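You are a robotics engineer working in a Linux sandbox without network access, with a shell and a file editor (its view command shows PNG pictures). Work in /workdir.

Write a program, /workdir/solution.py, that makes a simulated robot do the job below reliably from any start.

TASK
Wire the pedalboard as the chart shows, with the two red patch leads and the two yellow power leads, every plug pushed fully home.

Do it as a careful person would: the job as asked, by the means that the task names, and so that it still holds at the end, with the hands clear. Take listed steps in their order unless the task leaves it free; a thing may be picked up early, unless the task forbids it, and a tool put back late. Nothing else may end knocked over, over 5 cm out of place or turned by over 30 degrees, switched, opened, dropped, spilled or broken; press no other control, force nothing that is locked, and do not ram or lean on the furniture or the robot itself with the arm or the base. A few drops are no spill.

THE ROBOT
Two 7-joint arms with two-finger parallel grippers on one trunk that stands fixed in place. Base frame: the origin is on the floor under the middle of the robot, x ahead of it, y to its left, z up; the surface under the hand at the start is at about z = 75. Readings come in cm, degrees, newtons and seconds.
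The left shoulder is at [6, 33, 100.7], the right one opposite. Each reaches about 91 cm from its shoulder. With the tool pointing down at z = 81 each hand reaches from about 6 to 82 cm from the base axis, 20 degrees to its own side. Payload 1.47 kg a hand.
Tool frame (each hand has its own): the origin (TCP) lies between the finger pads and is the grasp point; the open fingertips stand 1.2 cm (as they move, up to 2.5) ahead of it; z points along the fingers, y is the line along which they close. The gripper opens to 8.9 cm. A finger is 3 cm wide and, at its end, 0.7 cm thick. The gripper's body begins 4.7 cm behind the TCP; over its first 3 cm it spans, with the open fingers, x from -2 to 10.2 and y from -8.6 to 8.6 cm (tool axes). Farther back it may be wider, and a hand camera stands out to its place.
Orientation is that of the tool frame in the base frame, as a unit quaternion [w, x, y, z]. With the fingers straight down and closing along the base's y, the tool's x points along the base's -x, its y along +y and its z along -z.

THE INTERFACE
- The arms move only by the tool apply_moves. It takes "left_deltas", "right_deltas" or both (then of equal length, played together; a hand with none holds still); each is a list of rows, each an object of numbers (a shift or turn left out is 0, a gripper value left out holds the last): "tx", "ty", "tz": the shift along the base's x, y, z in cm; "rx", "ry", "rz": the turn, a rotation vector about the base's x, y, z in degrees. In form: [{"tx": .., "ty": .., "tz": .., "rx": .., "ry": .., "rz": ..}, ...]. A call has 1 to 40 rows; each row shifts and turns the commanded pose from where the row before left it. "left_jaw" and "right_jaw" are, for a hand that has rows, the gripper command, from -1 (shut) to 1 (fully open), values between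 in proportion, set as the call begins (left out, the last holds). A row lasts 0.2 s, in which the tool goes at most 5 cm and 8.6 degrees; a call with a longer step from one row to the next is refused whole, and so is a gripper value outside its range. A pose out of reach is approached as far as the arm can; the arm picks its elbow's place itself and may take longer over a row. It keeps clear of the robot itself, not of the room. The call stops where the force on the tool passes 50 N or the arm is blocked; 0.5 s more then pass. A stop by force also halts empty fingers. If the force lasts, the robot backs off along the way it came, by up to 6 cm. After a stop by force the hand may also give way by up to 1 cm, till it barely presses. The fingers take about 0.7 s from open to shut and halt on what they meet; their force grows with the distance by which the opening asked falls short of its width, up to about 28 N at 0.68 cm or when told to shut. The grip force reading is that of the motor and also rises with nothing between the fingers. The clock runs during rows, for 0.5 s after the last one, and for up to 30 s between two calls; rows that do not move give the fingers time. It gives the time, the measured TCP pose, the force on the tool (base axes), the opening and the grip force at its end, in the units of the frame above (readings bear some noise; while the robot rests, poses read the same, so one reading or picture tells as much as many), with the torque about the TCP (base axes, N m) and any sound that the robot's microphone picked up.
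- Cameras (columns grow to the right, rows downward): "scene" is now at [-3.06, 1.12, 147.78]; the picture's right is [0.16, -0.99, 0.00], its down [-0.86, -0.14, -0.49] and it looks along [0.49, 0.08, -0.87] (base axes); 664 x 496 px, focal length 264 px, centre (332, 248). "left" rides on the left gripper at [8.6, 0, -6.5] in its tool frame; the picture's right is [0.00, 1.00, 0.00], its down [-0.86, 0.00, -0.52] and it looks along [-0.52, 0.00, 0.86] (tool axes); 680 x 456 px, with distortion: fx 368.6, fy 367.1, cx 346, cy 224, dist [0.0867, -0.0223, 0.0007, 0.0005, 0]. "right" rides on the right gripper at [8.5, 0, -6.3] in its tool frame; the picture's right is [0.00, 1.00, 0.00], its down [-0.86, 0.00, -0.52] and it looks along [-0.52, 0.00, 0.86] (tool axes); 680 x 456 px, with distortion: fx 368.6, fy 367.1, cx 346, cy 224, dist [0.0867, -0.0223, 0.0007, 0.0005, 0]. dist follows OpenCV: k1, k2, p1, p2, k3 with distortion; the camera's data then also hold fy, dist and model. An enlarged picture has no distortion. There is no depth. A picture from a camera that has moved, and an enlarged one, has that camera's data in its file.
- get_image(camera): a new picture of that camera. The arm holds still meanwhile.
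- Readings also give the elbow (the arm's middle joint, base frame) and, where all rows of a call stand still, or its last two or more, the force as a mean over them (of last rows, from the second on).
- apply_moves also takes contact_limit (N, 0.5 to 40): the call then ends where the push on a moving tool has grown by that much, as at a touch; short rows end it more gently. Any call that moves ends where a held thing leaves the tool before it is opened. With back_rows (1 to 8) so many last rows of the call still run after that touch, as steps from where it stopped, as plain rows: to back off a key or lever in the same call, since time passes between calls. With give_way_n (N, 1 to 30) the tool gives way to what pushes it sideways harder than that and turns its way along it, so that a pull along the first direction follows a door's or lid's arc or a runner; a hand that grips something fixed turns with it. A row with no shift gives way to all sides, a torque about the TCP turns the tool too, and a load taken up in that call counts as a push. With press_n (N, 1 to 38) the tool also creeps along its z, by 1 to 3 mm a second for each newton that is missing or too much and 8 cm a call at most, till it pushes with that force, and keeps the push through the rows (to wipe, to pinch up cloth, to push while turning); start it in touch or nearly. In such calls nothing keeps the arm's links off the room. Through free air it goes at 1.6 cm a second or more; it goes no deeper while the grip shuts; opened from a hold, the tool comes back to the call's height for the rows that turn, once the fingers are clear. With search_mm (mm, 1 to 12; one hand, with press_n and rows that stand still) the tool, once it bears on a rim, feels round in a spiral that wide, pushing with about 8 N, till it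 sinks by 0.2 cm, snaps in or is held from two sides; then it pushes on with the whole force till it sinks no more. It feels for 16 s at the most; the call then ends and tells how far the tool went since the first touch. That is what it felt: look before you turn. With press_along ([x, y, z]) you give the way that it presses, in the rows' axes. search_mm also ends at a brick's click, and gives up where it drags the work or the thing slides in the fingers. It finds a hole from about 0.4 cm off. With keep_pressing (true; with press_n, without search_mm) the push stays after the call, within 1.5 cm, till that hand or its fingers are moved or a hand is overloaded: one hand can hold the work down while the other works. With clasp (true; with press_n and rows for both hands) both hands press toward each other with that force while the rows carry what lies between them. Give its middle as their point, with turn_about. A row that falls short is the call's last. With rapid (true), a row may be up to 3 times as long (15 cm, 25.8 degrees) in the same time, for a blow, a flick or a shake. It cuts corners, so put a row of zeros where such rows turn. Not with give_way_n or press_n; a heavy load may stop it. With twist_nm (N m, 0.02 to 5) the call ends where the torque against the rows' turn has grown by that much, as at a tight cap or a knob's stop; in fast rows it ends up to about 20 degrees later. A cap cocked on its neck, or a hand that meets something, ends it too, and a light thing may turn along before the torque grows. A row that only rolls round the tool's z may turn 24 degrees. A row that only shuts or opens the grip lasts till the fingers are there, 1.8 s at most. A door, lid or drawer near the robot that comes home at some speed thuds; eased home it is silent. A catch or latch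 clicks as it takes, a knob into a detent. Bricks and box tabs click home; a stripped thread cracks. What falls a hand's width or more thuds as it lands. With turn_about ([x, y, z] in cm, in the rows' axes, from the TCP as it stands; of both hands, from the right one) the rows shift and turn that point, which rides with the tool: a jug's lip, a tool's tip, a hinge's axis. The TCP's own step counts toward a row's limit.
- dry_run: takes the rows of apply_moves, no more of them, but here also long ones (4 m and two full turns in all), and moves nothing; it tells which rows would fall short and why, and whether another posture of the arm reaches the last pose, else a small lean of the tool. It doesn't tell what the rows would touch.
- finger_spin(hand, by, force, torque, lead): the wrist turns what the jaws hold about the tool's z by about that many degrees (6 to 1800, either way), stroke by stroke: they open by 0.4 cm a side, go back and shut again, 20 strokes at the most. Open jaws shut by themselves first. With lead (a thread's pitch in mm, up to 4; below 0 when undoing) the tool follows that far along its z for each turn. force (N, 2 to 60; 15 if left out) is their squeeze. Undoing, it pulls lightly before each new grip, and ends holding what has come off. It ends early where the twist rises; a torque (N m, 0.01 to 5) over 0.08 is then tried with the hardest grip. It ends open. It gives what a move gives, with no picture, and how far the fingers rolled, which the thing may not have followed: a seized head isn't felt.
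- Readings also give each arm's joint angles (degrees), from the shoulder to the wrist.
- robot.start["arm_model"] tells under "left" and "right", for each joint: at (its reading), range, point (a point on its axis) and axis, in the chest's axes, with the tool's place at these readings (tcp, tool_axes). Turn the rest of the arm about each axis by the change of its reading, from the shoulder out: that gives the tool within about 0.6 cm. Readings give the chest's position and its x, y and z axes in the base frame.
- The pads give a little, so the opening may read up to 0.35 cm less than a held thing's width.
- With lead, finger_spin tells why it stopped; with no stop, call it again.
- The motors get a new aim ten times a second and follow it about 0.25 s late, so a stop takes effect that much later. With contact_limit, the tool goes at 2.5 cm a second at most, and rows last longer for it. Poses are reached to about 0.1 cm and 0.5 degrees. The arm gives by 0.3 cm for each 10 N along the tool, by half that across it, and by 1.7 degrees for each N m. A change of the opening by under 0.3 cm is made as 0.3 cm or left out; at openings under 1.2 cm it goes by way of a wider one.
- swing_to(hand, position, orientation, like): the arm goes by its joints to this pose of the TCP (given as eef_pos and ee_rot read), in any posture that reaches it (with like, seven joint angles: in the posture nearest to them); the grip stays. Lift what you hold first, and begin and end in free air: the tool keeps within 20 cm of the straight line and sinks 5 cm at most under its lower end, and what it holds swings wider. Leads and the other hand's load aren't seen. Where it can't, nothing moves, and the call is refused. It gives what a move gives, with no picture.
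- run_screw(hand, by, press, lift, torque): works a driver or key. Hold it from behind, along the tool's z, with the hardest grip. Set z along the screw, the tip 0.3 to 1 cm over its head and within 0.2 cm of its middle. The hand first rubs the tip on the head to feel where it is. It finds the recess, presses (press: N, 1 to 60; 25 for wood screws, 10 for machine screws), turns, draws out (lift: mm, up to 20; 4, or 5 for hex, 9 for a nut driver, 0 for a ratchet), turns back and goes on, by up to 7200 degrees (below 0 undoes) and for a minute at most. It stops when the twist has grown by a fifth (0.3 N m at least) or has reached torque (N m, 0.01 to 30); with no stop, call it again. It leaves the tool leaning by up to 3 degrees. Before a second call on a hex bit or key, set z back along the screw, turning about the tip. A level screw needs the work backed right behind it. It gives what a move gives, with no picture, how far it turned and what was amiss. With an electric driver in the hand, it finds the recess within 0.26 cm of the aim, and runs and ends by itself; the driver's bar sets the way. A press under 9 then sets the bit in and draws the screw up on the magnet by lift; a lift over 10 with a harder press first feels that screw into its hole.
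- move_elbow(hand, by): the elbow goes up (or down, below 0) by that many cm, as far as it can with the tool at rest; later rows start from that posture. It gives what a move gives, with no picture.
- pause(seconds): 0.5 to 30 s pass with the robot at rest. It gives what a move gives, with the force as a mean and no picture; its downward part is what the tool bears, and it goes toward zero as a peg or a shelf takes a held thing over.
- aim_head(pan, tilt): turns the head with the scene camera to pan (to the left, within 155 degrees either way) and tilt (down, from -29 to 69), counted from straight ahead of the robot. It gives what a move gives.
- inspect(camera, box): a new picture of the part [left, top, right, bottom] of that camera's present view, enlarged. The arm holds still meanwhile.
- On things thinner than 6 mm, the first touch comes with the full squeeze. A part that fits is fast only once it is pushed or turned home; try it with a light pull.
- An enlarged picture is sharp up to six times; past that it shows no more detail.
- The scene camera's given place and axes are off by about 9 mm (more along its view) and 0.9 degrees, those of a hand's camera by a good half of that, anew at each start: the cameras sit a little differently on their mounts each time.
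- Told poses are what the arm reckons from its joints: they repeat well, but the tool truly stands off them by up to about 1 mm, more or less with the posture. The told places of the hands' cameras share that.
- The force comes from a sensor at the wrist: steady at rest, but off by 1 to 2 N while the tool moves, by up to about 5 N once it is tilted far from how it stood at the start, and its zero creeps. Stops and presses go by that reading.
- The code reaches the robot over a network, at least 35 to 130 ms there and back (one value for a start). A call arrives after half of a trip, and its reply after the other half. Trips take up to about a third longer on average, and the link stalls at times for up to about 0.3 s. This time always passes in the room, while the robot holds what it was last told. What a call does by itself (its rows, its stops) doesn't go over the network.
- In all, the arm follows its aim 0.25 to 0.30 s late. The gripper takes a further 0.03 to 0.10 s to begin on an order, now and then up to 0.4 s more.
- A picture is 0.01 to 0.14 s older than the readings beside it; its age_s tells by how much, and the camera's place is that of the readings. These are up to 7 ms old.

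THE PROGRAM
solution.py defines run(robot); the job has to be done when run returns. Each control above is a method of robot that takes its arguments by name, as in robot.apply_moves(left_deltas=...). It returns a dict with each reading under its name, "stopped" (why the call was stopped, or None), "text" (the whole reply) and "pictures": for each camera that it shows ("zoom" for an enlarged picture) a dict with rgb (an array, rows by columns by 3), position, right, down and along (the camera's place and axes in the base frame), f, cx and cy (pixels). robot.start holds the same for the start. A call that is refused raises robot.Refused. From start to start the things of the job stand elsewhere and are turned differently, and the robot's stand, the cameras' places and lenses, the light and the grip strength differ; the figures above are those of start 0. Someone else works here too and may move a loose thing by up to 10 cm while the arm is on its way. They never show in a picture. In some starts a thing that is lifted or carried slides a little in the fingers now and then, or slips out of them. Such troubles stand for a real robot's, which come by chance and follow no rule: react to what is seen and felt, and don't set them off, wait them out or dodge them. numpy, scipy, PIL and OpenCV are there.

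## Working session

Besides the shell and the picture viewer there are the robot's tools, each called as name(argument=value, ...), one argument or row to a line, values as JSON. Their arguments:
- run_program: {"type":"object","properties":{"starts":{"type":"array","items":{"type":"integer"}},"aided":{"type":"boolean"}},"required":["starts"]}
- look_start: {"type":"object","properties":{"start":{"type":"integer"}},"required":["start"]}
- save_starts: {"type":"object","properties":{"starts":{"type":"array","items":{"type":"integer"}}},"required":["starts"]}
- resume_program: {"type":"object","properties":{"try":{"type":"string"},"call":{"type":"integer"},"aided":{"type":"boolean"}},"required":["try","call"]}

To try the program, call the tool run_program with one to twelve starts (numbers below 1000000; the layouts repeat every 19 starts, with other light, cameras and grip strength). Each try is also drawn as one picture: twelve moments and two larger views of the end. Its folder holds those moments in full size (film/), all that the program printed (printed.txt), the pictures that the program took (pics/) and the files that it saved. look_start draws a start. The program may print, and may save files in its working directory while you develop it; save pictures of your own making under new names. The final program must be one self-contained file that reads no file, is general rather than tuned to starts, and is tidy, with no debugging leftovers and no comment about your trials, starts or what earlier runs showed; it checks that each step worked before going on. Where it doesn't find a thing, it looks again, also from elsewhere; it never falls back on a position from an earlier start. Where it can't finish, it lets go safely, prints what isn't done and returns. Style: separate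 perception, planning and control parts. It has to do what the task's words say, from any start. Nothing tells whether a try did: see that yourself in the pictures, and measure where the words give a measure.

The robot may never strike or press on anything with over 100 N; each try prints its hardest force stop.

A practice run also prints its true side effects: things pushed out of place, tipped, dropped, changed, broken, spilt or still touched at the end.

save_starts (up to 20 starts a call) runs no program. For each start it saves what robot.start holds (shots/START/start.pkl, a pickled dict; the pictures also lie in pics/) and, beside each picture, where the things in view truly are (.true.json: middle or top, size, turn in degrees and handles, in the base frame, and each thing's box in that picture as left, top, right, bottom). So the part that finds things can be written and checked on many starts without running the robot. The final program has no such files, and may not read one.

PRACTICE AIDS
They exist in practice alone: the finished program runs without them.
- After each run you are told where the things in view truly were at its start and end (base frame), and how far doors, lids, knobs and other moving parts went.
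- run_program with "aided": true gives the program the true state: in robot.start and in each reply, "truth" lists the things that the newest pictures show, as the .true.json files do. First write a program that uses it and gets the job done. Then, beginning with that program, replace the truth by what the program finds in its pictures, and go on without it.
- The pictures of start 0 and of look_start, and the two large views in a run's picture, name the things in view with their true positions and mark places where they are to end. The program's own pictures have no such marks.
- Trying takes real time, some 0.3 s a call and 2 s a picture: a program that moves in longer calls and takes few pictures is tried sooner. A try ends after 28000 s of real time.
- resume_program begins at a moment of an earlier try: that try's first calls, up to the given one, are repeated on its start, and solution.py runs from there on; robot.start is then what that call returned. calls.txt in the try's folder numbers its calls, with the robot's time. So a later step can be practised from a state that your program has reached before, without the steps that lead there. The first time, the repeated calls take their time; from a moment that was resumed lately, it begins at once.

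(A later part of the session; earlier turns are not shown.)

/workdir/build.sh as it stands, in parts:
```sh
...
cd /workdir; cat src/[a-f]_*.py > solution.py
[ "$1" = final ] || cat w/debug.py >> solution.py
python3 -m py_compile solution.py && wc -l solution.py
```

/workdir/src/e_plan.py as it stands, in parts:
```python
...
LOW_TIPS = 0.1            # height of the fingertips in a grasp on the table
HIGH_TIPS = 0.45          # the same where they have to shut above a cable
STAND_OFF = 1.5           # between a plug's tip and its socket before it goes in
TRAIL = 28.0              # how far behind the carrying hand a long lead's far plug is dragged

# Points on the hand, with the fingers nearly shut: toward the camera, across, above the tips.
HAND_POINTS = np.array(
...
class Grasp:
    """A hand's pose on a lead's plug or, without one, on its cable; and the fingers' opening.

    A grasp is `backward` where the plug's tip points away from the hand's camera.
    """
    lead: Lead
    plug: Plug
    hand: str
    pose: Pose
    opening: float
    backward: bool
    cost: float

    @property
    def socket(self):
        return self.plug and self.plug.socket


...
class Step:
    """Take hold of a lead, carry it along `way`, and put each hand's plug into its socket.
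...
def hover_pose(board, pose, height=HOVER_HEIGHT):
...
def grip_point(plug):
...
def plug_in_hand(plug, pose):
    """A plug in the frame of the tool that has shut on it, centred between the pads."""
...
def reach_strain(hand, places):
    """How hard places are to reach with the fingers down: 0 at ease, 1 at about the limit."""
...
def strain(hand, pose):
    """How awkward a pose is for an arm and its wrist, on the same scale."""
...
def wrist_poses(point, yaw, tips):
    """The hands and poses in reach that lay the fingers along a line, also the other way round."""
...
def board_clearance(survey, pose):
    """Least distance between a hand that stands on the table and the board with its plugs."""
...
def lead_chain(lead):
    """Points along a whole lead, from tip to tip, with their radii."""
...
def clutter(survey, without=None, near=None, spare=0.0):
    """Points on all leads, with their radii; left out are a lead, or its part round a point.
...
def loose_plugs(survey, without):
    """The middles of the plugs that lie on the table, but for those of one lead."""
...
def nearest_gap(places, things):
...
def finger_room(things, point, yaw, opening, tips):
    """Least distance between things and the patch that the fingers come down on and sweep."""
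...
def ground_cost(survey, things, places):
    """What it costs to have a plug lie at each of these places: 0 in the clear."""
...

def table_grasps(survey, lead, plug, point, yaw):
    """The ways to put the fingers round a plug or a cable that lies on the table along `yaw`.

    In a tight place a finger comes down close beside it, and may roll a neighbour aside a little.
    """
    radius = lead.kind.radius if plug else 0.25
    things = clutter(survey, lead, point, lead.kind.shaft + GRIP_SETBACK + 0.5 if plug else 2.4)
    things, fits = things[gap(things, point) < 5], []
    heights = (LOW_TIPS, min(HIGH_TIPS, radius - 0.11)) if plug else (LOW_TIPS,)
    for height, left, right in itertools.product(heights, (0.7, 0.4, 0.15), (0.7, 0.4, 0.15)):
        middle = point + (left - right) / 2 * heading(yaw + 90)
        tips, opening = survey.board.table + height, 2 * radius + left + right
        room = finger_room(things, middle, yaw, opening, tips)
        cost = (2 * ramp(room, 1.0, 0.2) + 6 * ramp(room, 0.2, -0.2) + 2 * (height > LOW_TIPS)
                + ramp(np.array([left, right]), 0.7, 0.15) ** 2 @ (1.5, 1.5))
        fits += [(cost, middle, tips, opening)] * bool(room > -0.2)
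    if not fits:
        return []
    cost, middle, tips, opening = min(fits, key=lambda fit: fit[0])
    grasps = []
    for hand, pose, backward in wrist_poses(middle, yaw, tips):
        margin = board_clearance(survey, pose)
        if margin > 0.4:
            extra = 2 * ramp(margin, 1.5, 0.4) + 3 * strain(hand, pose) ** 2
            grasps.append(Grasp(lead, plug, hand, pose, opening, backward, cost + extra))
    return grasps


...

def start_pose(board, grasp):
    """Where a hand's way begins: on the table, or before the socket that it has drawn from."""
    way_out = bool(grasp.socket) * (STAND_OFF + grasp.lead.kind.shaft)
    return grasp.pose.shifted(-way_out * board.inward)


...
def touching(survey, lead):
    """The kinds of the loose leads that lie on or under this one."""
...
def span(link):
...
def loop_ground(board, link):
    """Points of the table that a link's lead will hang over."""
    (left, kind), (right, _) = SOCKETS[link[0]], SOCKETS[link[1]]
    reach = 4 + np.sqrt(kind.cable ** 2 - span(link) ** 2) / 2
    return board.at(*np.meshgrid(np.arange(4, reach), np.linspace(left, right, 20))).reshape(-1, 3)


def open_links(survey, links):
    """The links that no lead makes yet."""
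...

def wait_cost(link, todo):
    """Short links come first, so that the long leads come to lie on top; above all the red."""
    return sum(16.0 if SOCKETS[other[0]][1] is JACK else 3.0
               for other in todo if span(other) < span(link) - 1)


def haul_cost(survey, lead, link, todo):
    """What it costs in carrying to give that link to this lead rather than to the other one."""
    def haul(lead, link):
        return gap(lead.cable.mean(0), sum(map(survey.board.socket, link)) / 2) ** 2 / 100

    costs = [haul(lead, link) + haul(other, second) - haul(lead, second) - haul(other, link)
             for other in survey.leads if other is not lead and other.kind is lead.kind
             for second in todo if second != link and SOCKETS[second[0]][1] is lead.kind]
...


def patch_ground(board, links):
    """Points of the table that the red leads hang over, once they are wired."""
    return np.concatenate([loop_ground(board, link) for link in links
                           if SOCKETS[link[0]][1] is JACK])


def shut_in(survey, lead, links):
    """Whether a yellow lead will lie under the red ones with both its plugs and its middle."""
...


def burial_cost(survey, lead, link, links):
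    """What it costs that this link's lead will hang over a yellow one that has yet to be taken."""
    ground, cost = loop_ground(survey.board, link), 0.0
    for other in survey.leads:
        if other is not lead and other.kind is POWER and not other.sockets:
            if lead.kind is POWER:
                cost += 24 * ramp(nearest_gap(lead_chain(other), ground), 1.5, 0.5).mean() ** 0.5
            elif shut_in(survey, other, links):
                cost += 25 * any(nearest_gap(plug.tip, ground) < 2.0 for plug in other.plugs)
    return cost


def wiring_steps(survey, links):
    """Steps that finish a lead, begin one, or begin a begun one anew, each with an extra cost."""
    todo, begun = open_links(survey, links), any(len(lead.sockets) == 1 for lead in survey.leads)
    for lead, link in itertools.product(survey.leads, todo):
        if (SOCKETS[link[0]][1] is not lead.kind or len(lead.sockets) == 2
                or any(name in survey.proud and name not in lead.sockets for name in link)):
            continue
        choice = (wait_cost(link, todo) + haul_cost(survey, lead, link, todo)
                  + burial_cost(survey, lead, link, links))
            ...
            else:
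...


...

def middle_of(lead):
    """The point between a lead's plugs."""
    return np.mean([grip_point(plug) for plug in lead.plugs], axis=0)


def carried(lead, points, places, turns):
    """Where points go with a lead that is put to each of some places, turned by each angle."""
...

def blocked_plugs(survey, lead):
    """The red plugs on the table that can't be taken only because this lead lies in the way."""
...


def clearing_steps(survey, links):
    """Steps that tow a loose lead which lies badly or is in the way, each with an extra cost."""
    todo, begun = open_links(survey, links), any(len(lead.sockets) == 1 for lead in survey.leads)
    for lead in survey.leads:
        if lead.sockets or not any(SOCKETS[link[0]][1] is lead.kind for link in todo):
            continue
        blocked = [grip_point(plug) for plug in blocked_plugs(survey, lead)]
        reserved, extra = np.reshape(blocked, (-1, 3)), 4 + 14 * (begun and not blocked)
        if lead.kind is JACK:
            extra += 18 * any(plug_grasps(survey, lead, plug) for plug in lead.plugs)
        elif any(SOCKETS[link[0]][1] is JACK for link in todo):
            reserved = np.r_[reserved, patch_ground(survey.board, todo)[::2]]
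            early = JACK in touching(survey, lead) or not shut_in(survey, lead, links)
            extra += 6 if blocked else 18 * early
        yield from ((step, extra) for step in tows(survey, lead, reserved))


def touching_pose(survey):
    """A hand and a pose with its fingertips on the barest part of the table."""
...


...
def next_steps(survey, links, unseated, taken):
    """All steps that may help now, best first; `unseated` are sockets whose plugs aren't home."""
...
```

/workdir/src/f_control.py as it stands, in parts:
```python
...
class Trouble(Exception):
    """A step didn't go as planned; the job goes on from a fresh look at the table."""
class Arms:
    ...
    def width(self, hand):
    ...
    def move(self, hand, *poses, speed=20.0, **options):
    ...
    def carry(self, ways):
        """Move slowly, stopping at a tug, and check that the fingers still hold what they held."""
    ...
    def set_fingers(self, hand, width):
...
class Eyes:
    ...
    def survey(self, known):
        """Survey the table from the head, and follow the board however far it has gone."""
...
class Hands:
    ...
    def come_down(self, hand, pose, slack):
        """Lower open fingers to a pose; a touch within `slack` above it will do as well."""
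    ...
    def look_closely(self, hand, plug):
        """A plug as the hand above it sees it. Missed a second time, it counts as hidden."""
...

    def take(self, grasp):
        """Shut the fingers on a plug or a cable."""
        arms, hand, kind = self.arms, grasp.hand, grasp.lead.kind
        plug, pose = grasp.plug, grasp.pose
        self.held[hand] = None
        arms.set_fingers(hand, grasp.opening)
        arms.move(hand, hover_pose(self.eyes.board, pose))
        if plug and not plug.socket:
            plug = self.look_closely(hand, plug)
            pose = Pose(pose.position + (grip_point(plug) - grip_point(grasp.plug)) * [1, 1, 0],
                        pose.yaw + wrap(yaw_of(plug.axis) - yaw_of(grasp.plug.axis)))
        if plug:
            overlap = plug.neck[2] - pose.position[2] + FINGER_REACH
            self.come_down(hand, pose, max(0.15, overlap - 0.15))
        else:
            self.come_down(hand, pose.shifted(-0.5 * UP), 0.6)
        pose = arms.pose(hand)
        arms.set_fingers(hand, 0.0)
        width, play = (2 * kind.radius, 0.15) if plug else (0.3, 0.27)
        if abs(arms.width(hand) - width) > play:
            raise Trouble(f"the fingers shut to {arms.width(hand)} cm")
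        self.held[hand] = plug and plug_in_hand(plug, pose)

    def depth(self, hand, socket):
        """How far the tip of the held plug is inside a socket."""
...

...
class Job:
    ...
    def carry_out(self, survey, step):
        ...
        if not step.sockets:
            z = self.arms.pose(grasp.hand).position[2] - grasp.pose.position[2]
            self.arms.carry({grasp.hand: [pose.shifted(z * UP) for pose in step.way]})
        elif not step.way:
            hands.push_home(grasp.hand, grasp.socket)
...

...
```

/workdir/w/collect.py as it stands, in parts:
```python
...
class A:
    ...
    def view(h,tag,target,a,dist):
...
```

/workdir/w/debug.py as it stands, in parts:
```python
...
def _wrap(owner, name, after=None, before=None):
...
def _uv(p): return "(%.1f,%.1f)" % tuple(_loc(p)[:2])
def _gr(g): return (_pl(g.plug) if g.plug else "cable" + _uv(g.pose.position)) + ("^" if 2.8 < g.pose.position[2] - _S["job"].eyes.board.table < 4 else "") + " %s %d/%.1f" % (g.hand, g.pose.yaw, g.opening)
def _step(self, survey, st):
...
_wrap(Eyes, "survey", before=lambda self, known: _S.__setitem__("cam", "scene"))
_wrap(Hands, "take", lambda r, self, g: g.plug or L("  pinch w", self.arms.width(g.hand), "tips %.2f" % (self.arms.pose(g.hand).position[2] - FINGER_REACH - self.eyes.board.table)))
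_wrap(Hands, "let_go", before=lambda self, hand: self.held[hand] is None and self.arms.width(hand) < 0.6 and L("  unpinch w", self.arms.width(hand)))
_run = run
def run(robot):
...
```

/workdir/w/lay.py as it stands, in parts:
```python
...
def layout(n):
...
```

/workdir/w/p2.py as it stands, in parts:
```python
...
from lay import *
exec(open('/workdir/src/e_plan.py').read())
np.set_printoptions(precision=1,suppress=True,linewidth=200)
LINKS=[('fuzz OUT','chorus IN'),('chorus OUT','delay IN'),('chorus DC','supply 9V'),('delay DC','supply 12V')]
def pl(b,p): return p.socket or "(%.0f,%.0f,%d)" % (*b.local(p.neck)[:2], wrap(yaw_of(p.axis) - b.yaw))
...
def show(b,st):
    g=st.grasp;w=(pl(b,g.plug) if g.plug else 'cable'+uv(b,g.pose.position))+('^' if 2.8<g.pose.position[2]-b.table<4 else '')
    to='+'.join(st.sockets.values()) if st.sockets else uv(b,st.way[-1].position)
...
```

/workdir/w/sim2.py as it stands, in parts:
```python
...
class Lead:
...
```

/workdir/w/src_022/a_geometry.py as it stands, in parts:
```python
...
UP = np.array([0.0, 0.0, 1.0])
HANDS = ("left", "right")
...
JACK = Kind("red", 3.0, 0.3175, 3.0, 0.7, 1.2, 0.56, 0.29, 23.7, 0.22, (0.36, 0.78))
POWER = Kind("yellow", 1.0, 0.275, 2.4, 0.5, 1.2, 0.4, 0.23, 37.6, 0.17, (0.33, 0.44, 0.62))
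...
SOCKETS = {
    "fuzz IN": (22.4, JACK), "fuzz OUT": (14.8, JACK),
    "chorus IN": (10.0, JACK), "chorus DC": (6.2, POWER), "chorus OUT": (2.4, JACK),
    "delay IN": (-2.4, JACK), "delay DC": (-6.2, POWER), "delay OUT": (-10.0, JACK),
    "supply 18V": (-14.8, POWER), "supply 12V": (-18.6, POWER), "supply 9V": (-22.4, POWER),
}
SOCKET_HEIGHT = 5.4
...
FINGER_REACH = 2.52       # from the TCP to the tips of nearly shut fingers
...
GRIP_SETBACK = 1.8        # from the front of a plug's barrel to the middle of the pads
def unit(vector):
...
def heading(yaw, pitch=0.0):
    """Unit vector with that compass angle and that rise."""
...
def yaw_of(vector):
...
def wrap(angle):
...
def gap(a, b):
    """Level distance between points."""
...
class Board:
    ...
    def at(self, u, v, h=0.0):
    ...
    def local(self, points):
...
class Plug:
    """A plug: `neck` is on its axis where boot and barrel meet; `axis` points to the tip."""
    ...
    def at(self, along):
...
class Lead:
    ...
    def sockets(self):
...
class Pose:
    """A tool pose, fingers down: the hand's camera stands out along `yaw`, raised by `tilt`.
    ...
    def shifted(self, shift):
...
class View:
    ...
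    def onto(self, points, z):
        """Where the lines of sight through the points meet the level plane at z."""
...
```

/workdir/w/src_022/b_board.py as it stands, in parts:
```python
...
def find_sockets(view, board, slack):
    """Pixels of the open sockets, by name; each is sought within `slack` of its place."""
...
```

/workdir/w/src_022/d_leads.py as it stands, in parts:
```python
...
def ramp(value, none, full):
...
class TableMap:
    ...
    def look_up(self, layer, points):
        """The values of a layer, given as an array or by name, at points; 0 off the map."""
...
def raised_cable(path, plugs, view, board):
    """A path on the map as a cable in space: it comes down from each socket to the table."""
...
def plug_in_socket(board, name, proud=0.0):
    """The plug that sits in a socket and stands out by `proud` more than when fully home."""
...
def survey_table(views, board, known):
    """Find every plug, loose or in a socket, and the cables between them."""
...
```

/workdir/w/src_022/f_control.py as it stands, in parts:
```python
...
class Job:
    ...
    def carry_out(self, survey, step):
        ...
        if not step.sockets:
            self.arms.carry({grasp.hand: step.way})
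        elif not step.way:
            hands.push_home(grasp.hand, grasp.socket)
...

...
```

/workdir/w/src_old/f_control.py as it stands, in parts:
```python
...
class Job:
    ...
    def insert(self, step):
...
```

View /workdir/w/t.png

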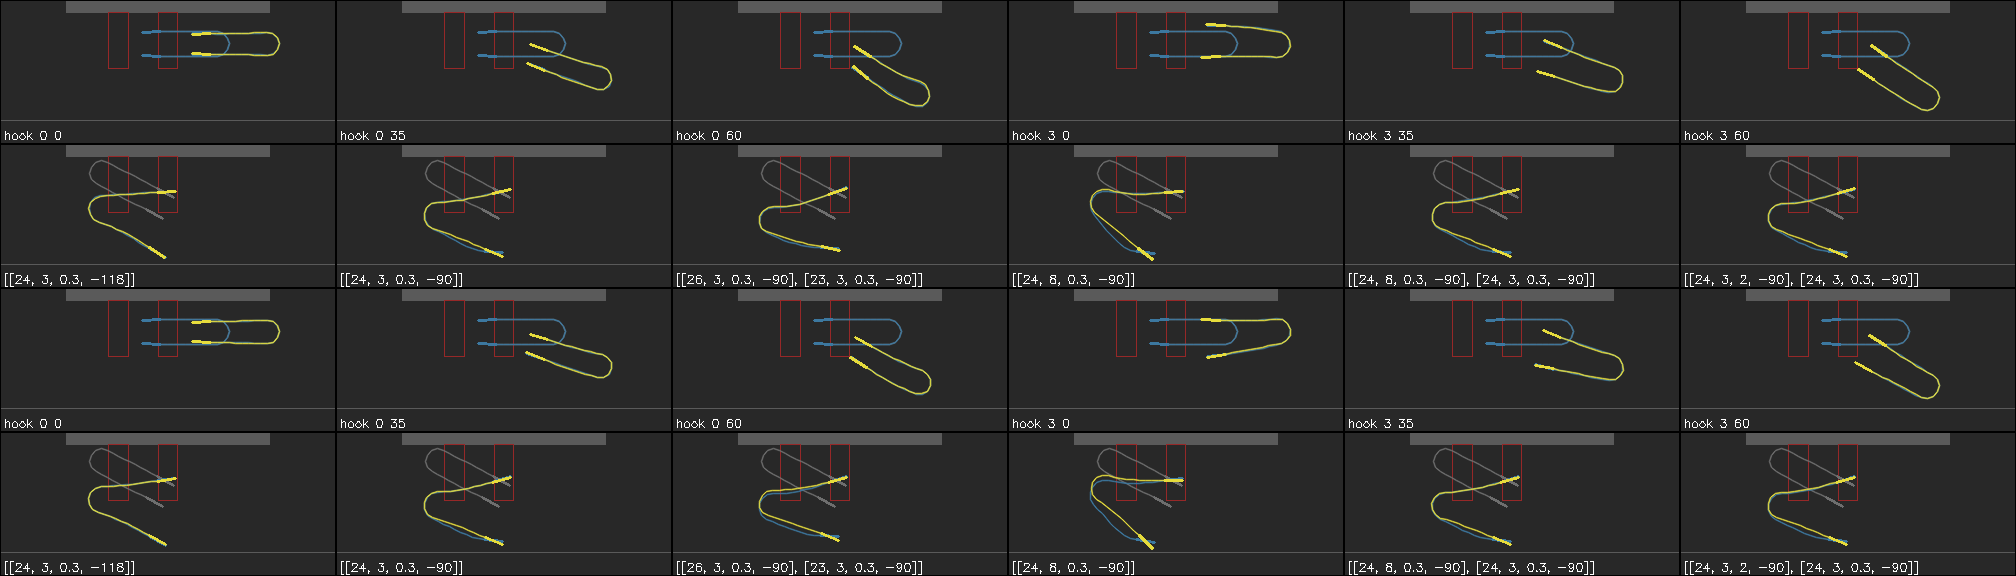

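```bash
cd /workdir && python3 - <<'EOF'
p='src/e_plan.py'; s=open(p).read()
def sub(old,new):
    global s
    assert s.count(old)==1, (s.count(old),old)
    s=s.replace(old,new)
def cut(start,end,new):
    global s
    a=s.index(start); b=s.index(end,a); s=s[:a]+new+s[b:]
sub('''    """A hand's pose on a lead's plug or, without one, on its cable; and the fingers' opening.
''','''    """A hand's pose on a lead's plug or, without one, in its bend; and the fingers' opening.
''')
sub('''TRAIL = 28.0              # how far behind the carrying hand a long lead's far plug is dragged
''','''TRAIL = 28.0              # how far behind the carrying hand a long lead's far plug is dragged
SLACK = 3.4               # how far one plug of a lying lead moves before the other one follows
''')
cut('def table_grasps(','def start_pose(','''def standing_grasps(survey, lead, plug, point, yaw, tips, opening, cost):
    """The grasps with the fingers at a place on the table that keep the hand off the board."""
    grasps = []
    for hand, pose, backward in wrist_poses(point, yaw, survey.board.table + tips):
        margin = board_clearance(survey, pose)
        if margin > 0.4:
            extra = 2 * ramp(margin, 1.5, 0.4) + 3 * strain(hand, pose) ** 2
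            grasps.append(Grasp(lead, plug, hand, pose, opening, backward, cost + extra))
    return grasps


def plug_grasps(survey, lead, plug):
    """The ways to take a plug by its barrel, on the table or in its socket.

    In a tight place a finger comes down close beside it, and may roll a neighbour aside a little.
    """
    kind, point, yaw = plug.kind, grip_point(plug), yaw_of(plug.axis)
    things = clutter(survey, lead, point, kind.shaft + GRIP_SETBACK + 0.5)
    things, fits = things[gap(things, point) < 5], []
    if plug.socket:
        tips, opening = SOCKET_HEIGHT - kind.radius - 0.2, 2 * kind.radius + 1.0
        room = finger_room(things, point, yaw, opening, survey.board.table + tips)
        return [Grasp(lead, plug, hand, pose, opening, backward,
                      6 * ramp(room, 0.3, -0.5) + 3 * strain(hand, pose) ** 2)
                for hand, pose, backward in wrist_poses(point, yaw, survey.board.table + tips)]
    for tips, left, right in itertools.product((LOW_TIPS, min(HIGH_TIPS, kind.radius - 0.11)),
                                               (0.7, 0.4, 0.15), (0.7, 0.4, 0.15)):
        middle = point + (left - right) / 2 * heading(yaw + 90)
        opening = 2 * kind.radius + left + right
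        room = finger_room(things, middle, yaw, opening, survey.board.table + tips)
        cost = (2 * ramp(room, 1.0, 0.2) + 6 * ramp(room, 0.2, -0.2) + 2 * (tips > LOW_TIPS)
                + ramp(np.array([left, right]), 0.7, 0.15) ** 2 @ (1.5, 1.5))
        fits += [(middle, yaw, tips, opening, cost)] * bool(room > -0.2)
    return fits and standing_grasps(survey, lead, plug, *min(fits, key=lambda fit: fit[-1]))


def middle_of(lead):
    """The point between a lead's plugs."""
    return np.mean([grip_point(plug) for plug in lead.plugs], axis=0)


def bend_of(lead):
    """The point of a lead's cable that lies furthest from its plugs."""
    return lead.cable[gap(lead.cable, middle_of(lead)).argmax()]


def hooks(survey, lead):
    """The ways to stand the shut fingers inside the bend of a lead that lies doubled."""
    bend, things = bend_of(lead), clutter(survey)
    if gap(lead.cable[[0, -1]], bend).min() < 0.25 * lead.kind.cable:
        return []
    yaw = yaw_of(bend - middle_of(lead))
    points = [bend - back * heading(yaw) + aside * heading(yaw + 90)
              for back in (2.8, 3.6, 4.4) for aside in (0, -0.7, 0.7)]
    costs = [8 * ramp(finger_room(things, point, yaw, 0.0, survey.board.table), 1.0, 0.0) ** 2
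             for point in points]
    return standing_grasps(survey, lead, None, points[np.argmin(costs)], yaw, LOW_TIPS, 0.0,
                           min(costs)) * bool(min(costs) < 8)


''')
cut('def wait_cost(','def haul_cost(','''def wait_cost(link, todo):
    """Short links come first, so that the long leads come to lie on top; above all the red."""
    low, high = sorted(SOCKETS[name][0] for name in link)
    return sum(16.0 if SOCKETS[other[0]][1] is JACK and low < SOCKETS[other[0]][0] < high else 3.0
               for other in todo if span(other) < span(link) - 1)


''')
cut('def shut_in(','def wiring_steps(','''def burial_cost(survey, lead, link, links):
    """What it costs that this link's lead will hang over others that have yet to be taken.

    A yellow lead can be towed out from under a red one, as long as its bend stays within reach.
    """
    board, ground, cost = survey.board, loop_ground(survey.board, link), 0.0
    for other in survey.leads:
        if other is lead or other.sockets:
            continue
        if lead.kind is POWER:
            cost += 24 * ramp(nearest_gap(lead_chain(other), ground), 1.5, 0.5).mean() ** 0.5
        elif other.kind is POWER:
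            bend = bend_of(other)
            free = nearest_gap(bend, patch_ground(board, links)) > 6 and board.local(bend)[1] < 25
            nearest = min(nearest_gap(grip_point(plug), ground) for plug in other.plugs)
            cost += (10 if free else 25) * ramp(nearest, 3.2, 2.0)
    return cost


''')
cut('''def middle_of(lead):
    """The point between a lead's plugs."""
    return np.mean([grip_point(plug) for plug in lead.plugs], axis=0)


def carried(''','def blocked_plugs(','''def carried(points, start, ends, turns):
    """Where points go with a hand that goes from `start` to each of `ends`, turning by `turns`."""
    level, angles = (points - start) * [1, 1, 0], np.radians(turns)[:, None, None]
    return (points - level + (ends - start)[:, None]
            + level * np.cos(angles) + np.cross(UP, level) * np.sin(angles))


def outline(lead):
    """The places of a lead's plugs and, last, of its bend."""
    return np.array([grip_point(plug) for plug in lead.plugs] + [bend_of(lead)])


def trailings(grasp):
    """Straight pulls with a hook: the hand's ends and turns, and the lead's outline after each.

    The lead swings in behind the hook as a trailer does.
    """
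    start, lead = grasp.pose.position, grasp.lead
    aside, length = (grid.ravel() for grid in np.mgrid[-60:61:10.0, 4:25:2.0])
    way = heading(yaw_of(start - middle_of(lead)) + aside)
    lag = np.arctan(np.tan(np.radians(aside / 2)) * np.exp(-length / (0.35 * lead.kind.cable)))
    ends, turns = start + length[:, None] * way, aside - 2 * np.degrees(lag)
    return ends + way, turns, carried(outline(lead), start, ends, turns)


def nudgings(grasp):
    """Straight moves of a held plug: the hand's ends and turns, and the lead's outline after each.

    The rest of the lead follows half the turn, and lags by its slack.
    """
    start, before = grasp.pose.position, outline(grasp.lead)
    x, y, turns = (grid.ravel() for grid in np.mgrid[-12:13:1.5, -12:13:1.5, -40:41:40.0])
    ends = start + np.c_[x, y, np.zeros_like(x)]
    moves = carried(before, start, ends, turns / 2) - before
    slack = np.minimum(np.linalg.norm(moves, axis=-1), SLACK * (gap(before, start) > 1))
    return ends, turns, before + moves - slack[..., None] * unit(moves)


def lying_cost(survey, lead, things, outlines):
    """What it costs to have a lead lie in each of these outlines: 0 along the board, in the clear."""
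    board, plugs, bends = survey.board, outlines[:, :-1], outlines[:, -1]
    legs = np.linspace(plugs.mean(1), bends, 5)[1:]
    askew, (u, v, _) = wrap(yaw_of(bends - legs[0]) - board.yaw), board.local(bends).T
    far_reach = np.where(askew < 0, *(reach_strain(hand, plugs.mean(1)) for hand in HANDS))
    return (ground_cost(survey, things, plugs).sum(1) + 3 * far_reach ** 2
            + 4 * ramp(gap(plugs[:, 0], plugs[:, -1]), 5, 2) + 4 * ramp(abs(abs(askew) - 90), 10, 60)
            + 4 * ramp(nearest_gap(legs, things), 4.0, 2.0).max(0)
            + 6 * ramp(nearest_gap(legs, loose_plugs(survey, lead)), 6.0, 4.0).max(0)
            + 6 * (survey.table.look_up(survey.table.inland, legs) == 0).mean(0)
            + 12 * ramp(u, 6, 3) + 12 * ramp(-v, 35, 40))


def tows(survey, lead, reserved):
    """The ways to drag a loose lead low over the table, clear of all else and of `reserved` points."""
    board, things = survey.board, clutter(survey, lead)[::2, :3]
    avoided, before = np.r_[things, reserved], outline(lead)
    present = lying_cost(survey, lead, avoided, before[None])
    for grasp in hooks(survey, lead) + [grasp for plug in lead.plugs
                                        for grasp in plug_grasps(survey, lead, plug)]:
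        start = grasp.pose.shifted(0.3 * UP * bool(grasp.plug))
        ends, turns, outlines = nudgings(grasp) if grasp.plug else trailings(grasp)
        costs, length = lying_cost(survey, lead, avoided, outlines), gap(ends, start.position)
        track = np.linspace(start.position, ends, 7)[1:]
        costs += (20 * ramp(present - costs, 4, 0) + (0.3 if grasp.plug else 0.1) * length
                  + 0.02 * abs(turns) + 8 * ramp(nearest_gap(track, things), 3.0, 1.0).max(0)
                  + 18 * (JACK in touching(survey, lead)) * ramp(length, SLACK, 2 * SLACK)
                  + 20 * (survey.table.look_up(survey.table.inland, ends) < 1.5)
                  + 3 * reach_strain(grasp.hand, ends) ** 2 + 4 * ramp(board.local(ends)[:, 1], 24, 30))
        best = costs.argmin()
        end = Pose(ends[best] * [1, 1, 0] + start.position * UP, start.yaw + turns[best])
        ease = 0.0 if grasp.plug else 1.2 * unit(start.position - end.position)
        if board_clearance(survey, end) > 1 and strain(grasp.hand, end) < 1.2:
            yield Step(grasp, [start, end, end.shifted(ease)], costs[best] + grasp.cost)


''')
cut('def clearing_steps(','def touching_pose(','''def clearing_steps(survey, links):
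    """Steps that tow a loose lead which lies badly or is in the way, each with an extra cost."""
    todo, begun = open_links(survey, links), any(len(lead.sockets) == 1 for lead in survey.leads)
    for lead in survey.leads:
        if lead.sockets or not any(SOCKETS[link[0]][1] is lead.kind for link in todo):
            continue
        blocked = np.reshape([grip_point(plug) for plug in blocked_plugs(survey, lead)], (-1, 3))
        extra = 4 + 14 * (begun and not len(blocked))
        if lead.kind is JACK:
            extra += 18 * any(plug_grasps(survey, lead, plug) for plug in lead.plugs)
        yield from ((step, extra) for step in
                    tows(survey, lead, np.r_[blocked, patch_ground(survey.board, todo)]))


''')
sub('''    return np.concatenate([loop_ground(board, link) for link in links
                           if SOCKETS[link[0]][1] is JACK])
''','''    return np.reshape([loop_ground(board, link) for link in links
                       if SOCKETS[link[0]][1] is JACK], (-1, 3))
''')
sub('''    return board.at(*np.meshgrid(np.arange(4, reach), np.linspace(left, right, 20))).reshape(-1, 3)
''','''    across = np.linspace(left, right, int(span(link)))
    return board.at(*np.meshgrid(np.arange(4, reach), across)).reshape(-1, 3)
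''')
open(p,'w').write(s)

p='src/f_control.py'; s=open(p).read()
cut('    def take(self, grasp):','    def depth(','''    def take(self, grasp):
        """Shut the fingers on a plug, or stand them in a lead's bend."""
        arms, hand, plug, pose = self.arms, grasp.hand, grasp.plug, grasp.pose
        self.held[hand] = None
        arms.set_fingers(hand, grasp.opening)
        arms.move(hand, hover_pose(self.eyes.board, pose))
        if not plug:
            return self.come_down(hand, pose, 0.15)
        if not plug.socket:
            plug = self.look_closely(hand, plug)
            pose = Pose(pose.position + (grip_point(plug) - grip_point(grasp.plug)) * [1, 1, 0],
                        pose.yaw + wrap(yaw_of(plug.axis) - yaw_of(grasp.plug.axis)))
        overlap = plug.neck[2] - pose.position[2] + FINGER_REACH
        self.come_down(hand, pose, max(0.15, overlap - 0.15))
        pose = arms.pose(hand)
        arms.set_fingers(hand, 0.0)
        if abs(arms.width(hand) - 2 * plug.kind.radius) > 0.15:
            raise Trouble(f"the fingers shut to {arms.width(hand)} cm")
        self.held[hand] = plug_in_hand(plug, pose)

''')
sub('''            z = self.arms.pose(grasp.hand).position[2] - grasp.pose.position[2]
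            self.arms.carry({grasp.hand: [pose.shifted(z * UP) for pose in step.way]})
''','''            self.arms.carry({grasp.hand: step.way})
''')
open(p,'w').write(s)
p='w/debug.py'; s=open(p).read()
a=s.index('_wrap(Hands, "take", lambda'); b=s.index('_run = run'); s=s[:a]+s[b:]
s=s.replace('"cable" + _uv','"hook" + _uv')
open(p,'w').write(s)
EOF
sed -i "s/'cable'+uv/'hook'+uv/; s/to=\"TOW\"+uv(b,st.way\[-2\].position)+to+/to=\"TOW\"+uv(b,st.way[-2].position)+/" w/p2.py
./build.sh; python3 w/p2.py | cut -c1-230;  python3 w/p2.py $(w/after_reds.sh runs/022_start1{53,54,55,56,57,60,61,62,64,65,66,68}) runs/022_start162/sv04.pkl | cut -c1-230
```

```text
2116 solution.py
0 1.7 1.9 r(11,-5,74)>chorus OUT @(12,-17) r78/2.8 c0.9 | r(11,-5,74)>delay IN @(12,-21) r78/2.8 c2.9 | r(10,14,-92)>fuzz OUT @(12,34) l-89/2.8 c7.9
1 1.6 1.5 r(10,14,-101)^>chorus IN @(12,29) l-102/2.8 c2.5 | r(10,14,-101)^>fuzz OUT @(12,34) l-102/2.8 c4.8 | y(16,-6,88)>TOW(18,-7)t0 r88/2.4 c11.2
2 1.5 1.7 r(11,7,-104)>chorus IN @(12,29) l-103/2.8 c0.4 | r(10,-14,106)>chorus OUT @(12,-17) r108/2.8 c1.2 | r(11,7,-104)>fuzz OUT @(12,34) l-103/2.8 c3.1
3 1.5 1.7 r(9,15,-103)>chorus IN @(12,29) l-102/2.8 c0.4 | r(9,15,-103)>fuzz OUT @(12,34) l-102/2.8 c2.7 | y(15,4,-79)>TOW(19,6)t0 l-79/2.4 c7.8
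4 1.8 1.7 r(12,15,-83)>chorus IN @(12,29) l-87/2.8 c0.5 | r(12,15,-83)>fuzz OUT @(12,34) l-87/2.8 c2.9 | r(6,16,-83)>chorus IN @(12,-9) r-87/2.8 c9.8
5 1.5 2.2 y(16,-4,116)>TOW(19,-5)t-40 l-64/2.4 c10.5 | y(18,11,-87)>TOW(19,8)t0 l-88/2.4 c10.6 | y(24,11,-87)>TOW(22,3)t0 l-88/2.4 c11.0
6 1.6 1.6 r(10,7,-96)>fuzz OUT @(12,34) l-96/2.8 c3.1 | r(10,7,-96)>chorus IN @(12,29) l-96/2.8 c6.3 | r(9,-19,108)>chorus OUT @(12,-17) r109/2.8 c7.7
7 1.5 1.8 r(6,12,-100)>fuzz OUT @(12,-4) l-105/2.8 c2.5 | r(12,13,-99)^>chorus IN @(12,29) l-104/2.8 c2.8 | r(12,13,-99)^>fuzz OUT @(12,34) l-104/2.8 c5.0
8 1.5 1.6 r(11,-20,91)>chorus OUT @(12,-17) r92/2.8 c4.5 | r(11,-20,91)>delay IN @(12,-21) r92/2.8 c5.5 | y(15,-7,88)>TOW(18,-11)t0 l-90/2.4 c9.9
9 1.6 1.7 r(9,15,-98)>chorus IN @(12,29) l-99/2.8 c0.5 | r(9,15,-98)>fuzz OUT @(12,34) l-99/2.8 c2.8 | r(9,-3,95)>delay IN @(12,-21) r95/2.8 c6.4
10 1.5 1.9 r(12,16,-93)^>chorus IN @(12,29) l-90/2.8 c2.5 | r(12,16,-93)^>fuzz OUT @(12,34) l-90/2.8 c4.9 | y(16,-6,91)>TOW(18,-12)t0 l-85/2.1 c7.7
11 1.5 1.8 r(11,13,-100)>fuzz OUT @(12,34) l-94/2.8 c4.5 | r(11,13,-100)>chorus IN @(12,29) l-94/2.8 c7.4 | r(12,-4,76)>chorus OUT @(12,-17) r82/2.8 c9.0
12 1.6 1.4 r(10,15,-89)>fuzz OUT @(12,34) l-88/2.8 c7.4 | r(10,15,-89)>chorus IN @(12,29) l-88/2.8 c16.9 | r(10,-8,84)^>chorus OUT @(12,-17) r86/2.8 c18.0
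13 1.7 1.9 r(11,18,-68)>chorus IN @(12,29) l-66/2.8 c5.7 | y(16,18,-81)>TOW(17,19)t0 l-80/2.4 c6.2 | r(11,18,-68)>fuzz OUT @(12,34) l-66/2.8 c7.4
14 1.7 1.3 r(9,-9,89)>chorus OUT @(12,-17) r90/2.8 c5.1 | r(8,17,-107)^>fuzz OUT @(12,34) l-107/2.8 c6.4 | r(8,17,-107)^>chorus IN @(12,29) l-107/2.8 c7.4
15 1.6 1.5 rdelay OUT>chorus OUT @(12,21) l3/2.4 c24.4 | y(15,13,-75)>TOW(15,7)t0 l-73/2.4 c26.8 | y(20,12,-75)>TOW(21,1)t0 l-73/2.4 c28.0
16 1.5 1.7 y(18,15,-92)>TOW(16,20)t0 l-94/2.4 c6.9 | y(24,15,-92)>TOW(22,22)t40 l-95/2.4 c8.2 | yhook(21,29)>TOW(18,38)t-9 l-92/0.0 c10.0
17 1.5 1.9 r(11,16,-87)>chorus IN @(12,29) l-90/2.8 c1.3 | r(11,-6,90)>chorus OUT @(12,-17) r88/2.8 c3.7 | r(11,16,-87)>fuzz OUT @(12,34) l-90/2.8 c3.7
18 1.5 1.6 r(9,-5,117)>chorus OUT @(12,-17) r120/2.8 c1.7 | r(9,15,-107)>fuzz OUT @(12,34) l-106/2.8 c2.7 | r(9,15,-107)>chorus IN @(12,29) l-106/2.8 c2.7
22_start153/sv06.pkl 1.5 0.7 y(16,-6,89)>delay(16,-6)(20,-34) @(22,-6) r88/2.4 c1.6 | y(22,-6,89)>delay(22,-5)(22,-38) @(17,-10) r89/2.4 c16.3 | y(16,-6,89)>delay(16,-6)(16,22) @(22,-5) l88/2.4 c16.8
22_start154/sv06.pkl 1.5 1.2 yhook(20,-14)>TOW(11,-33)t15 r-84/0.0 c8.3 | yhook(20,-14)>TOW(19,-30)t0 l-84/0.0 c10.2 | yhook(19,8)>TOW(16,25)t0 r80/0.0 c13.1
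22_start155/sv06.pkl 1.5 0.4 yhook(14,-12)>TOW(15,-29)t14 r67/0.0 c7.0 | y(21,2,-78)>TOW(22,8)t0 r102/2.4 c9.6 | yhook(22,17)>TOW(17,22)t-19 l-75/0.0 c9.7
22_start156/sv06.pkl 1.3 0.6 yhook(8,-11)>TOW(11,-28)t0 r75/0.0 c11.0 | yhook(21,21)>TOW(18,37)t-14 l-84/0.0 c11.3 | yhook(8,-11)>TOW(13,-25)t-6 l-105/0.0 c12.6
22_start157/sv06.pkl 1.4 1.2 y(16,-4,116)>delay(16,-3)(10,-32) @(21,-6) r116/2.4 c0.0 | y(16,-4,116)>choru(16,-3)(10,-32) @(21,-6) r116/2.4 c6.1 | y(18,11,-87)>TOW(16,21)t0 r92/2.4 c8.1
22_start160/sv08.pkl 1.5 1.2 y(15,-7,90)>delay(15,-6)(12,-34) @(20,-7) r92/2.4 c0.1 | y(15,-7,90)>choru(15,-6)(12,-34) @(20,-7) r92/2.4 c6.5 | y(21,13,-115)>TOW(23,4)t40 r66/2.4 c9.8
22_start161/sv06.pkl 1.6 1.1 y(10,-12,112)>delay(11,-11)(8,-40) @(16,-13) r112/2.4 c0.3 | y(10,-12,112)>choru(11,-11)(8,-40) @(16,-13) r112/2.4 c7.5 | y(15,18,-67)>TOW(13,21)t-40 l-69/2.1 c11.2
22_start162/sv06.pkl 1.4 0.9 y(16,-6,90)>delay(16,-6)(18,-34) @(22,-6) r94/2.4 c0.0 | y(22,-6,90)>delay(22,-6)(22,-38) @(17,-11) r94/2.4 c14.3 | y(16,-6,90)>delay(16,-6)(16,22) @(22,-5) l94/2.4 c15.2
22_start164/sv07.pkl 1.6 0.5 yhook(12,-12)>TOW(16,-28)t-7 r87/0.0 c6.6 | y(17,18,-62)>TOW(20,13)t-40 l-62/2.4 c14.3 | yhook(23,33)>TOW(21,37)t-13 l-55/0.0 c16.1
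22_start165/sv06.pkl 1.5 0.6 yhook(16,-10)>TOW(20,-25)t0 r73/0.0 c7.8 | y(16,18,-82)>TOW(17,21)t0 l-81/2.4 c10.0 | yhook(16,-10)>TOW(25,-19)t-17 l-107/0.0 c13.2
22_start166/sv06.pkl 1.5 1.1 y(8,-16,107)>delay(8,-15)(22,-44) @(14,-17) r107/2.4 c0.0 | y(13,7,-108)>TOW(18,5)t40 l-108/2.4 c11.1 | y(19,9,-107)>TOW(21,19)t40 l-108/2.4 c12.9
22_start168/sv06.pkl 1.4 1.1 yhook(18,-19)>TOW(19,-26)t0 r79/0.0 c7.2 | y(17,-4,87)>TOW(20,-10)t0 r86/2.4 c7.5 | y(17,-4,87)>TOW(22,-10)t0 l-94/2.4 c7.6
22_start162/sv04.pkl 1.4 1.5 y(16,-6,90)>TOW(18,-12)t0 l-86/2.1 c7.6 | yhook(19,-21)>TOW(27,-29)t-20 l-89/0.0 c7.8 | y(9,2,-119)>TOW(18,8)t40 l-116/2.4 c12.5
```

```bash
cd /workdir && sed -i 's/ramp(nearest, 3.2, 2.0)/ramp(nearest, 2.8, 1.8)/; s/extra = 4 + 14 \* (begun and not len(blocked))/extra = 5 + 14 * (begun and not len(blocked))/' src/e_plan.py && cat > w/roll.py <<'EOF'
# the order of steps that the planner picks when each step comes out as predicted
import sys; sys.path.insert(0,'/workdir/w')
from p2 import *
def wired(s,kind,link):
    b=s.board;(v0,_),(v1,_)=SOCKETS[link[0]],SOCKETS[link[1]];r=abs(v0-v1)/2;u0=kind.barrel+kind.boot
    leg=max((kind.cable-np.pi*r)/2,0);ru=r if leg else 11.5;a=np.linspace(0,np.pi,int(2*(kind.cable-2*leg)));t=np.arange(0,leg,.5)
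    u=np.r_[u0+t,u0+leg+ru*np.sin(a),u0+t[::-1]];v=np.r_[v0+0*t,(v0+v1)/2+(v0-v1)/2*np.cos(a),v1+0*t];h=5.4-(u-u0)*(.17 if kind is JACK else .4)
    P=s.view.onto(b.at(u,v,np.maximum(h,.2)),b.table+.45);plugs=[plug_in_socket(b,n) for n in link]
    return Lead(kind,plugs,raised_cable(P,plugs,s.view,b))
def towed(st):
    g=st.grasp;l=g.lead;ends,turns,out=nudgings(g) if g.plug else trailings(g);k=(gap(ends,st.way[1].position)+abs(turns-(st.way[1].yaw-st.way[0].yaw))).argmin()
    o=outline(l);T=turns[k:k+1]/(2 if g.plug else 1);c=lambda P:carried(P,o[-1],out[k,-1][None],T)[0]
    fix=out[k,:-1]-c(o[:-1]);w=np.linspace(1,-1,len(l.cable))[:,None]
    return Lead(l.kind,[Plug(p.kind,c(p.neck[None])[0]+f,heading(yaw_of(p.axis)+T[0])) for p,f in zip(l.plugs,fix)],c(l.cable)+np.maximum(w,0)*fix[0]+np.maximum(-w,0)*fix[-1])
for n in map(int,sys.argv[1:]) if sys.argv[1:] else range(19):
    V,b=layout(n);s=survey_table(V,b,[]);out=[];taken=[]
    s.leads=[l for l in s.leads if not l.sockets];s.proud={}
    for _ in range(8):
        if not open_links(s,LINKS): break
        st=next_steps(s,LINKS,[],taken)[0];l=st.grasp.lead;taken.append(st)
        if st.sockets:
            link=next(k for k in LINKS if set(st.sockets.values())<=set(k));new=wired(s,l.kind,link);s.proud.update({x:0 for x in link})
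            out.append(['R1','R2','Y2','Y1'][LINKS.index(link)]+show(b,st).split('>')[0][1:]+('@%.0f'%b.local(st.spot)[1])+st.grasp.hand[0]+('L' if l.kind is POWER and len(st.way)>4 else '')+' c%.0f'%st.cost)
        else: new=towed(st);out.append(re.sub(r' [lr]-?\d+/\S+','',show(b,st)) if (re:=__import__('re')) else 0)
        s.leads=[x for x in s.leads if x is not l]+[new]
    print(n,' | '.join(out),flush=True)
EOF
(python3 w/roll.py 0 1 2 3 4 5 6 7 8 9 > /tmp/a.txt & python3 w/roll.py 10 11 12 13 14 15 16 17 18 > /tmp/b.txt; wait); cat /tmp/a.txt /tmp/b.txt
```

```text
0 R2(11,-5,74)@-17r c1 | Y1(16,6,91)@5r c4 | Y2(14,23,-88)@22l c4 | R1(10,14,-92)@29l c0
1 R1(10,14,-101)^@29l c2 | y(16,-6,88)>TOW(18,-7)t0 c12.2 | y(10,-2,-96)>TOW(23,8)t0 c18.3 | R2(10,-15,116)@-17r c1 | Y1(18,-8,88)@-6r c0 | Y2(14,6,-96)@8l c0
2 R1(11,7,-104)@29l c0 | R2(10,-14,106)@-17r c1 | yhook(20,-13)>TOW(12,-33)t15 c9.5 | Y1(14,-17,104)@-18r c8 | Y2(19,-6,-96)@-1l c6
3 R1(9,15,-103)@29l c0 | y(15,4,-79)>TOW(18,6)t0 c8.5 | R2(12,-17,72)^@-17l c18 | yhook(14,-12)>TOW(15,-29)t14 c9.9 | Y1(10,-13,87)@-13r c0 | Y2(18,7,-79)@3l c1
4 R1(12,15,-83)@29l c1 | yhook(21,21)>TOW(16,37)t-20 c15.1 | R2(10,-12,96)^@-21r c16 | yhook(8,-11)>TOW(15,-31)t-15 c12.0 | Y1(8,-16,75)@-15r c0 | Y2(15,21,-103)@21l c0
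5 R1(7,15,-83)@-4r c4 | y(24,11,-87)>TOW(22,22)t0 c9.9 | y(16,-4,116)>TOW(19,-5)t-40 c13.5 | R2(11,-11,70)@-17r c1 | Y1(19,-5,96)@-6r c2 | Y2(17,20,-87)@22l c1
6 R1(10,7,-96)@34l c3 | R2(9,-19,108)@-17r c5 | Y1(18,-2,76)@-3r c2 | Y2(16,7,-126)@10lL c3
7 R1(6,12,-100)@-4l c3 | y(16,3,-99)>TOW(18,7)t40 c9.5 | R2(10,-12,104)@-21r c3 | Y1(16,-11,75)@-11r c0 | Y2(18,8,-79)@5l c2
8 R2(11,-20,91)@-17r c4 | Y1(15,-7,88)@-9r c3 | y(16,11,-116)>TOW(19,9)t40 c11.1 | R1(9,17,-99)@29l c3 | Y2(19,9,-96)@12l c2
9 R1(9,15,-98)@29l c1 | R2(9,-3,95)@-21r c6 | Y1(10,-12,112)@-13r c0 | Y2(15,19,-65)@18l c1
10 R1(12,16,-93)^@29l c3 | y(16,-6,91)>TOW(18,-12)t0 c8.7 | y(9,2,-118)>TOW(19,6)t40 c15.8 | R2(13,-12,93)@-17r c4 | Y1(18,-12,91)@-9r c0 | Y2(19,7,-98)@7l c2
11 R1(11,13,-100)@34l c4 | R2(12,-4,76)@-17r c7 | Y1(17,-0,58)@3r c5 | Y2(13,20,-117)@22l c0
12 R1(10,15,-89)@34l c4 | y(12,21,-59)>TOW(14,22)t-40 c12.8 | R2(10,-8,84)^@-17r c18 | yhook(12,-11)>TOW(16,-28)t-7 c9.6 | Y1(10,-13,81)@-12r c0 | Y2(15,23,-79)@19l c3
13 R1(11,18,-68)@29l c2 | y(16,18,-81)>TOW(16,22)t-40 c7.7 | R2(12,-9,72)^@-21r c16 | yhook(16,-11)>TOW(21,-27)t0 c11.4 | Y1(13,-11,105)@-12r c2 | Y2(16,23,-101)@20l c0
14 R2(9,-9,89)@-17r c5 | Y1(8,-16,105)@-17r c3 | Y2(13,7,-108)@9l c4 | R1(8,17,-107)@29l c1Traceback (most recent call last):
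  File "/workdir/w/roll.py", line 20, in <module>
    st=next_steps(s,LINKS,[],taken)[0];l=st.grasp.lead;taken.append(st)
       ~~~~~~~~~~~~~~~~~~~~~~~~~~~~^^^
IndexError: list index out of range
```

```bash
cd /workdir && sed -i 's/20 \* ramp(present - costs, 4, 0)/20 * ramp(present - costs, 7, 2)/; s/cost += (10 if free else 25)/cost += (7 if free else 25)/' src/e_plan.py && cat > /tmp/q.py <<'EOF'
import sys; sys.path.insert(0,'/workdir/w')
from p2 import *
V,b=layout(15);s=survey_table(V,b,[]);print([(l.kind.colour,[pl(b,p) for p in l.plugs]) for l in s.leads],s.proud,[list(find_sockets(v,b,.4)) for v in V])
cv2.imwrite('/workdir/w/t.png',V[0].rgb[:,:,::-1])
EOF
python3 /tmp/q.py; (python3 w/roll.py 1 3 4 5 7 8 > /tmp/a.txt & python3 w/roll.py 10 12 13 16 17 18 > /tmp/b.txt; wait); cat /tmp/a.txt /tmp/b.txt
```

```text
[('red', ['delay OUT', '(9,-11,105)']), ('red', ['(10,11,-76)', '(4,13,-74)']), ('yellow', ['(20,-16,89)', '(14,-16,89)']), ('yellow', ['(20,12,-75)', '(15,13,-75)'])] {'delay OUT': np.float64(3.140000000000004)} [[], [], []]
1 R1(10,14,-101)^@29l c2 | y(10,-2,-96)>TOW(23,8)t0 c16.3 | R2(10,-15,116)@-17r c1 | Y1(16,-6,88)@-6r c0 | Y2(14,6,-96)@8l c0
3 R1(9,15,-103)@29l c0 | y(15,4,-79)>TOW(18,6)t0 c8.5 | R2(12,-17,72)^@-17l c15 | yhook(14,-12)>TOW(15,-29)t14 c9.9 | Y1(10,-13,87)@-13r c0 | Y2(18,7,-79)@3l c1
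4 R1(12,15,-83)@29l c1 | R2(10,-12,96)^@-21r c13 | yhook(8,-11)>TOW(15,-31)t-15 c10.0 | Y1(8,-16,75)@-15r c0 | Y2(15,7,-82)@6l c0
5 R1(7,15,-83)@-4r c4 | y(24,11,-87)>TOW(22,22)t0 c9.9 | y(16,-4,116)>TOW(19,-5)t-40 c13.5 | R2(11,-11,70)@-17r c1 | Y1(19,-5,96)@-6r c2 | Y2(17,20,-87)@22l c1
7 R1(6,12,-100)@-4l c3 | y(16,3,-99)>TOW(18,7)t40 c9.5 | R2(10,-12,104)@-21r c3 | Y1(16,-11,75)@-11r c0 | Y2(18,8,-79)@5l c2
8 R2(11,-20,91)@-17r c4 | Y1(15,-7,88)@-9r c3 | y(16,11,-116)>TOW(19,9)t40 c11.1 | R1(9,17,-99)@29l c3 | Y2(19,9,-96)@12l c2
10 R1(12,16,-93)^@29l c3 | y(9,2,-118)>TOW(19,6)t40 c13.8 | R2(13,-12,93)@-17r c6 | Y1(16,-6,91)@-8r c0 | Y2(19,7,-98)@7l c2
12 R1(10,15,-89)@34l c4 | R2(10,-8,84)^@-17r c15 | yhook(12,-11)>TOW(16,-28)t-7 c7.6 | Y1(10,-13,81)@-12r c0 | Y2(12,21,-59)@18l c4
13 R1(11,18,-68)@29l c2 | R2(12,-9,72)^@-21r c13 | yhook(16,-11)>TOW(21,-27)t0 c9.4 | Y1(13,-11,105)@-12r c2 | Y2(16,18,-81)@20l c0
16 R1(11,8,-86)@29l c4 | y(18,15,-92)>TOW(17,22)t0 c8.2 | R2(11,-15,104)^@-17r c16 | yhook(18,-19)>TOW(18,-28)t4 c8.7 | Y1(13,-12,92)@-12r c0 | Y2(16,22,-92)@19l c0
17 R1(11,16,-87)@29l c1 | R2(11,-6,90)@-17r c1 | Y1(18,-2,99)@-7r c0 | Y2(18,9,-85)@11l c1
18 R2(9,-5,117)@-17r c2 | R1(9,15,-107)@34l c3 | Y1(16,-14,97)@-14r c0 | Y2(15,6,-95)@6l c0
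```

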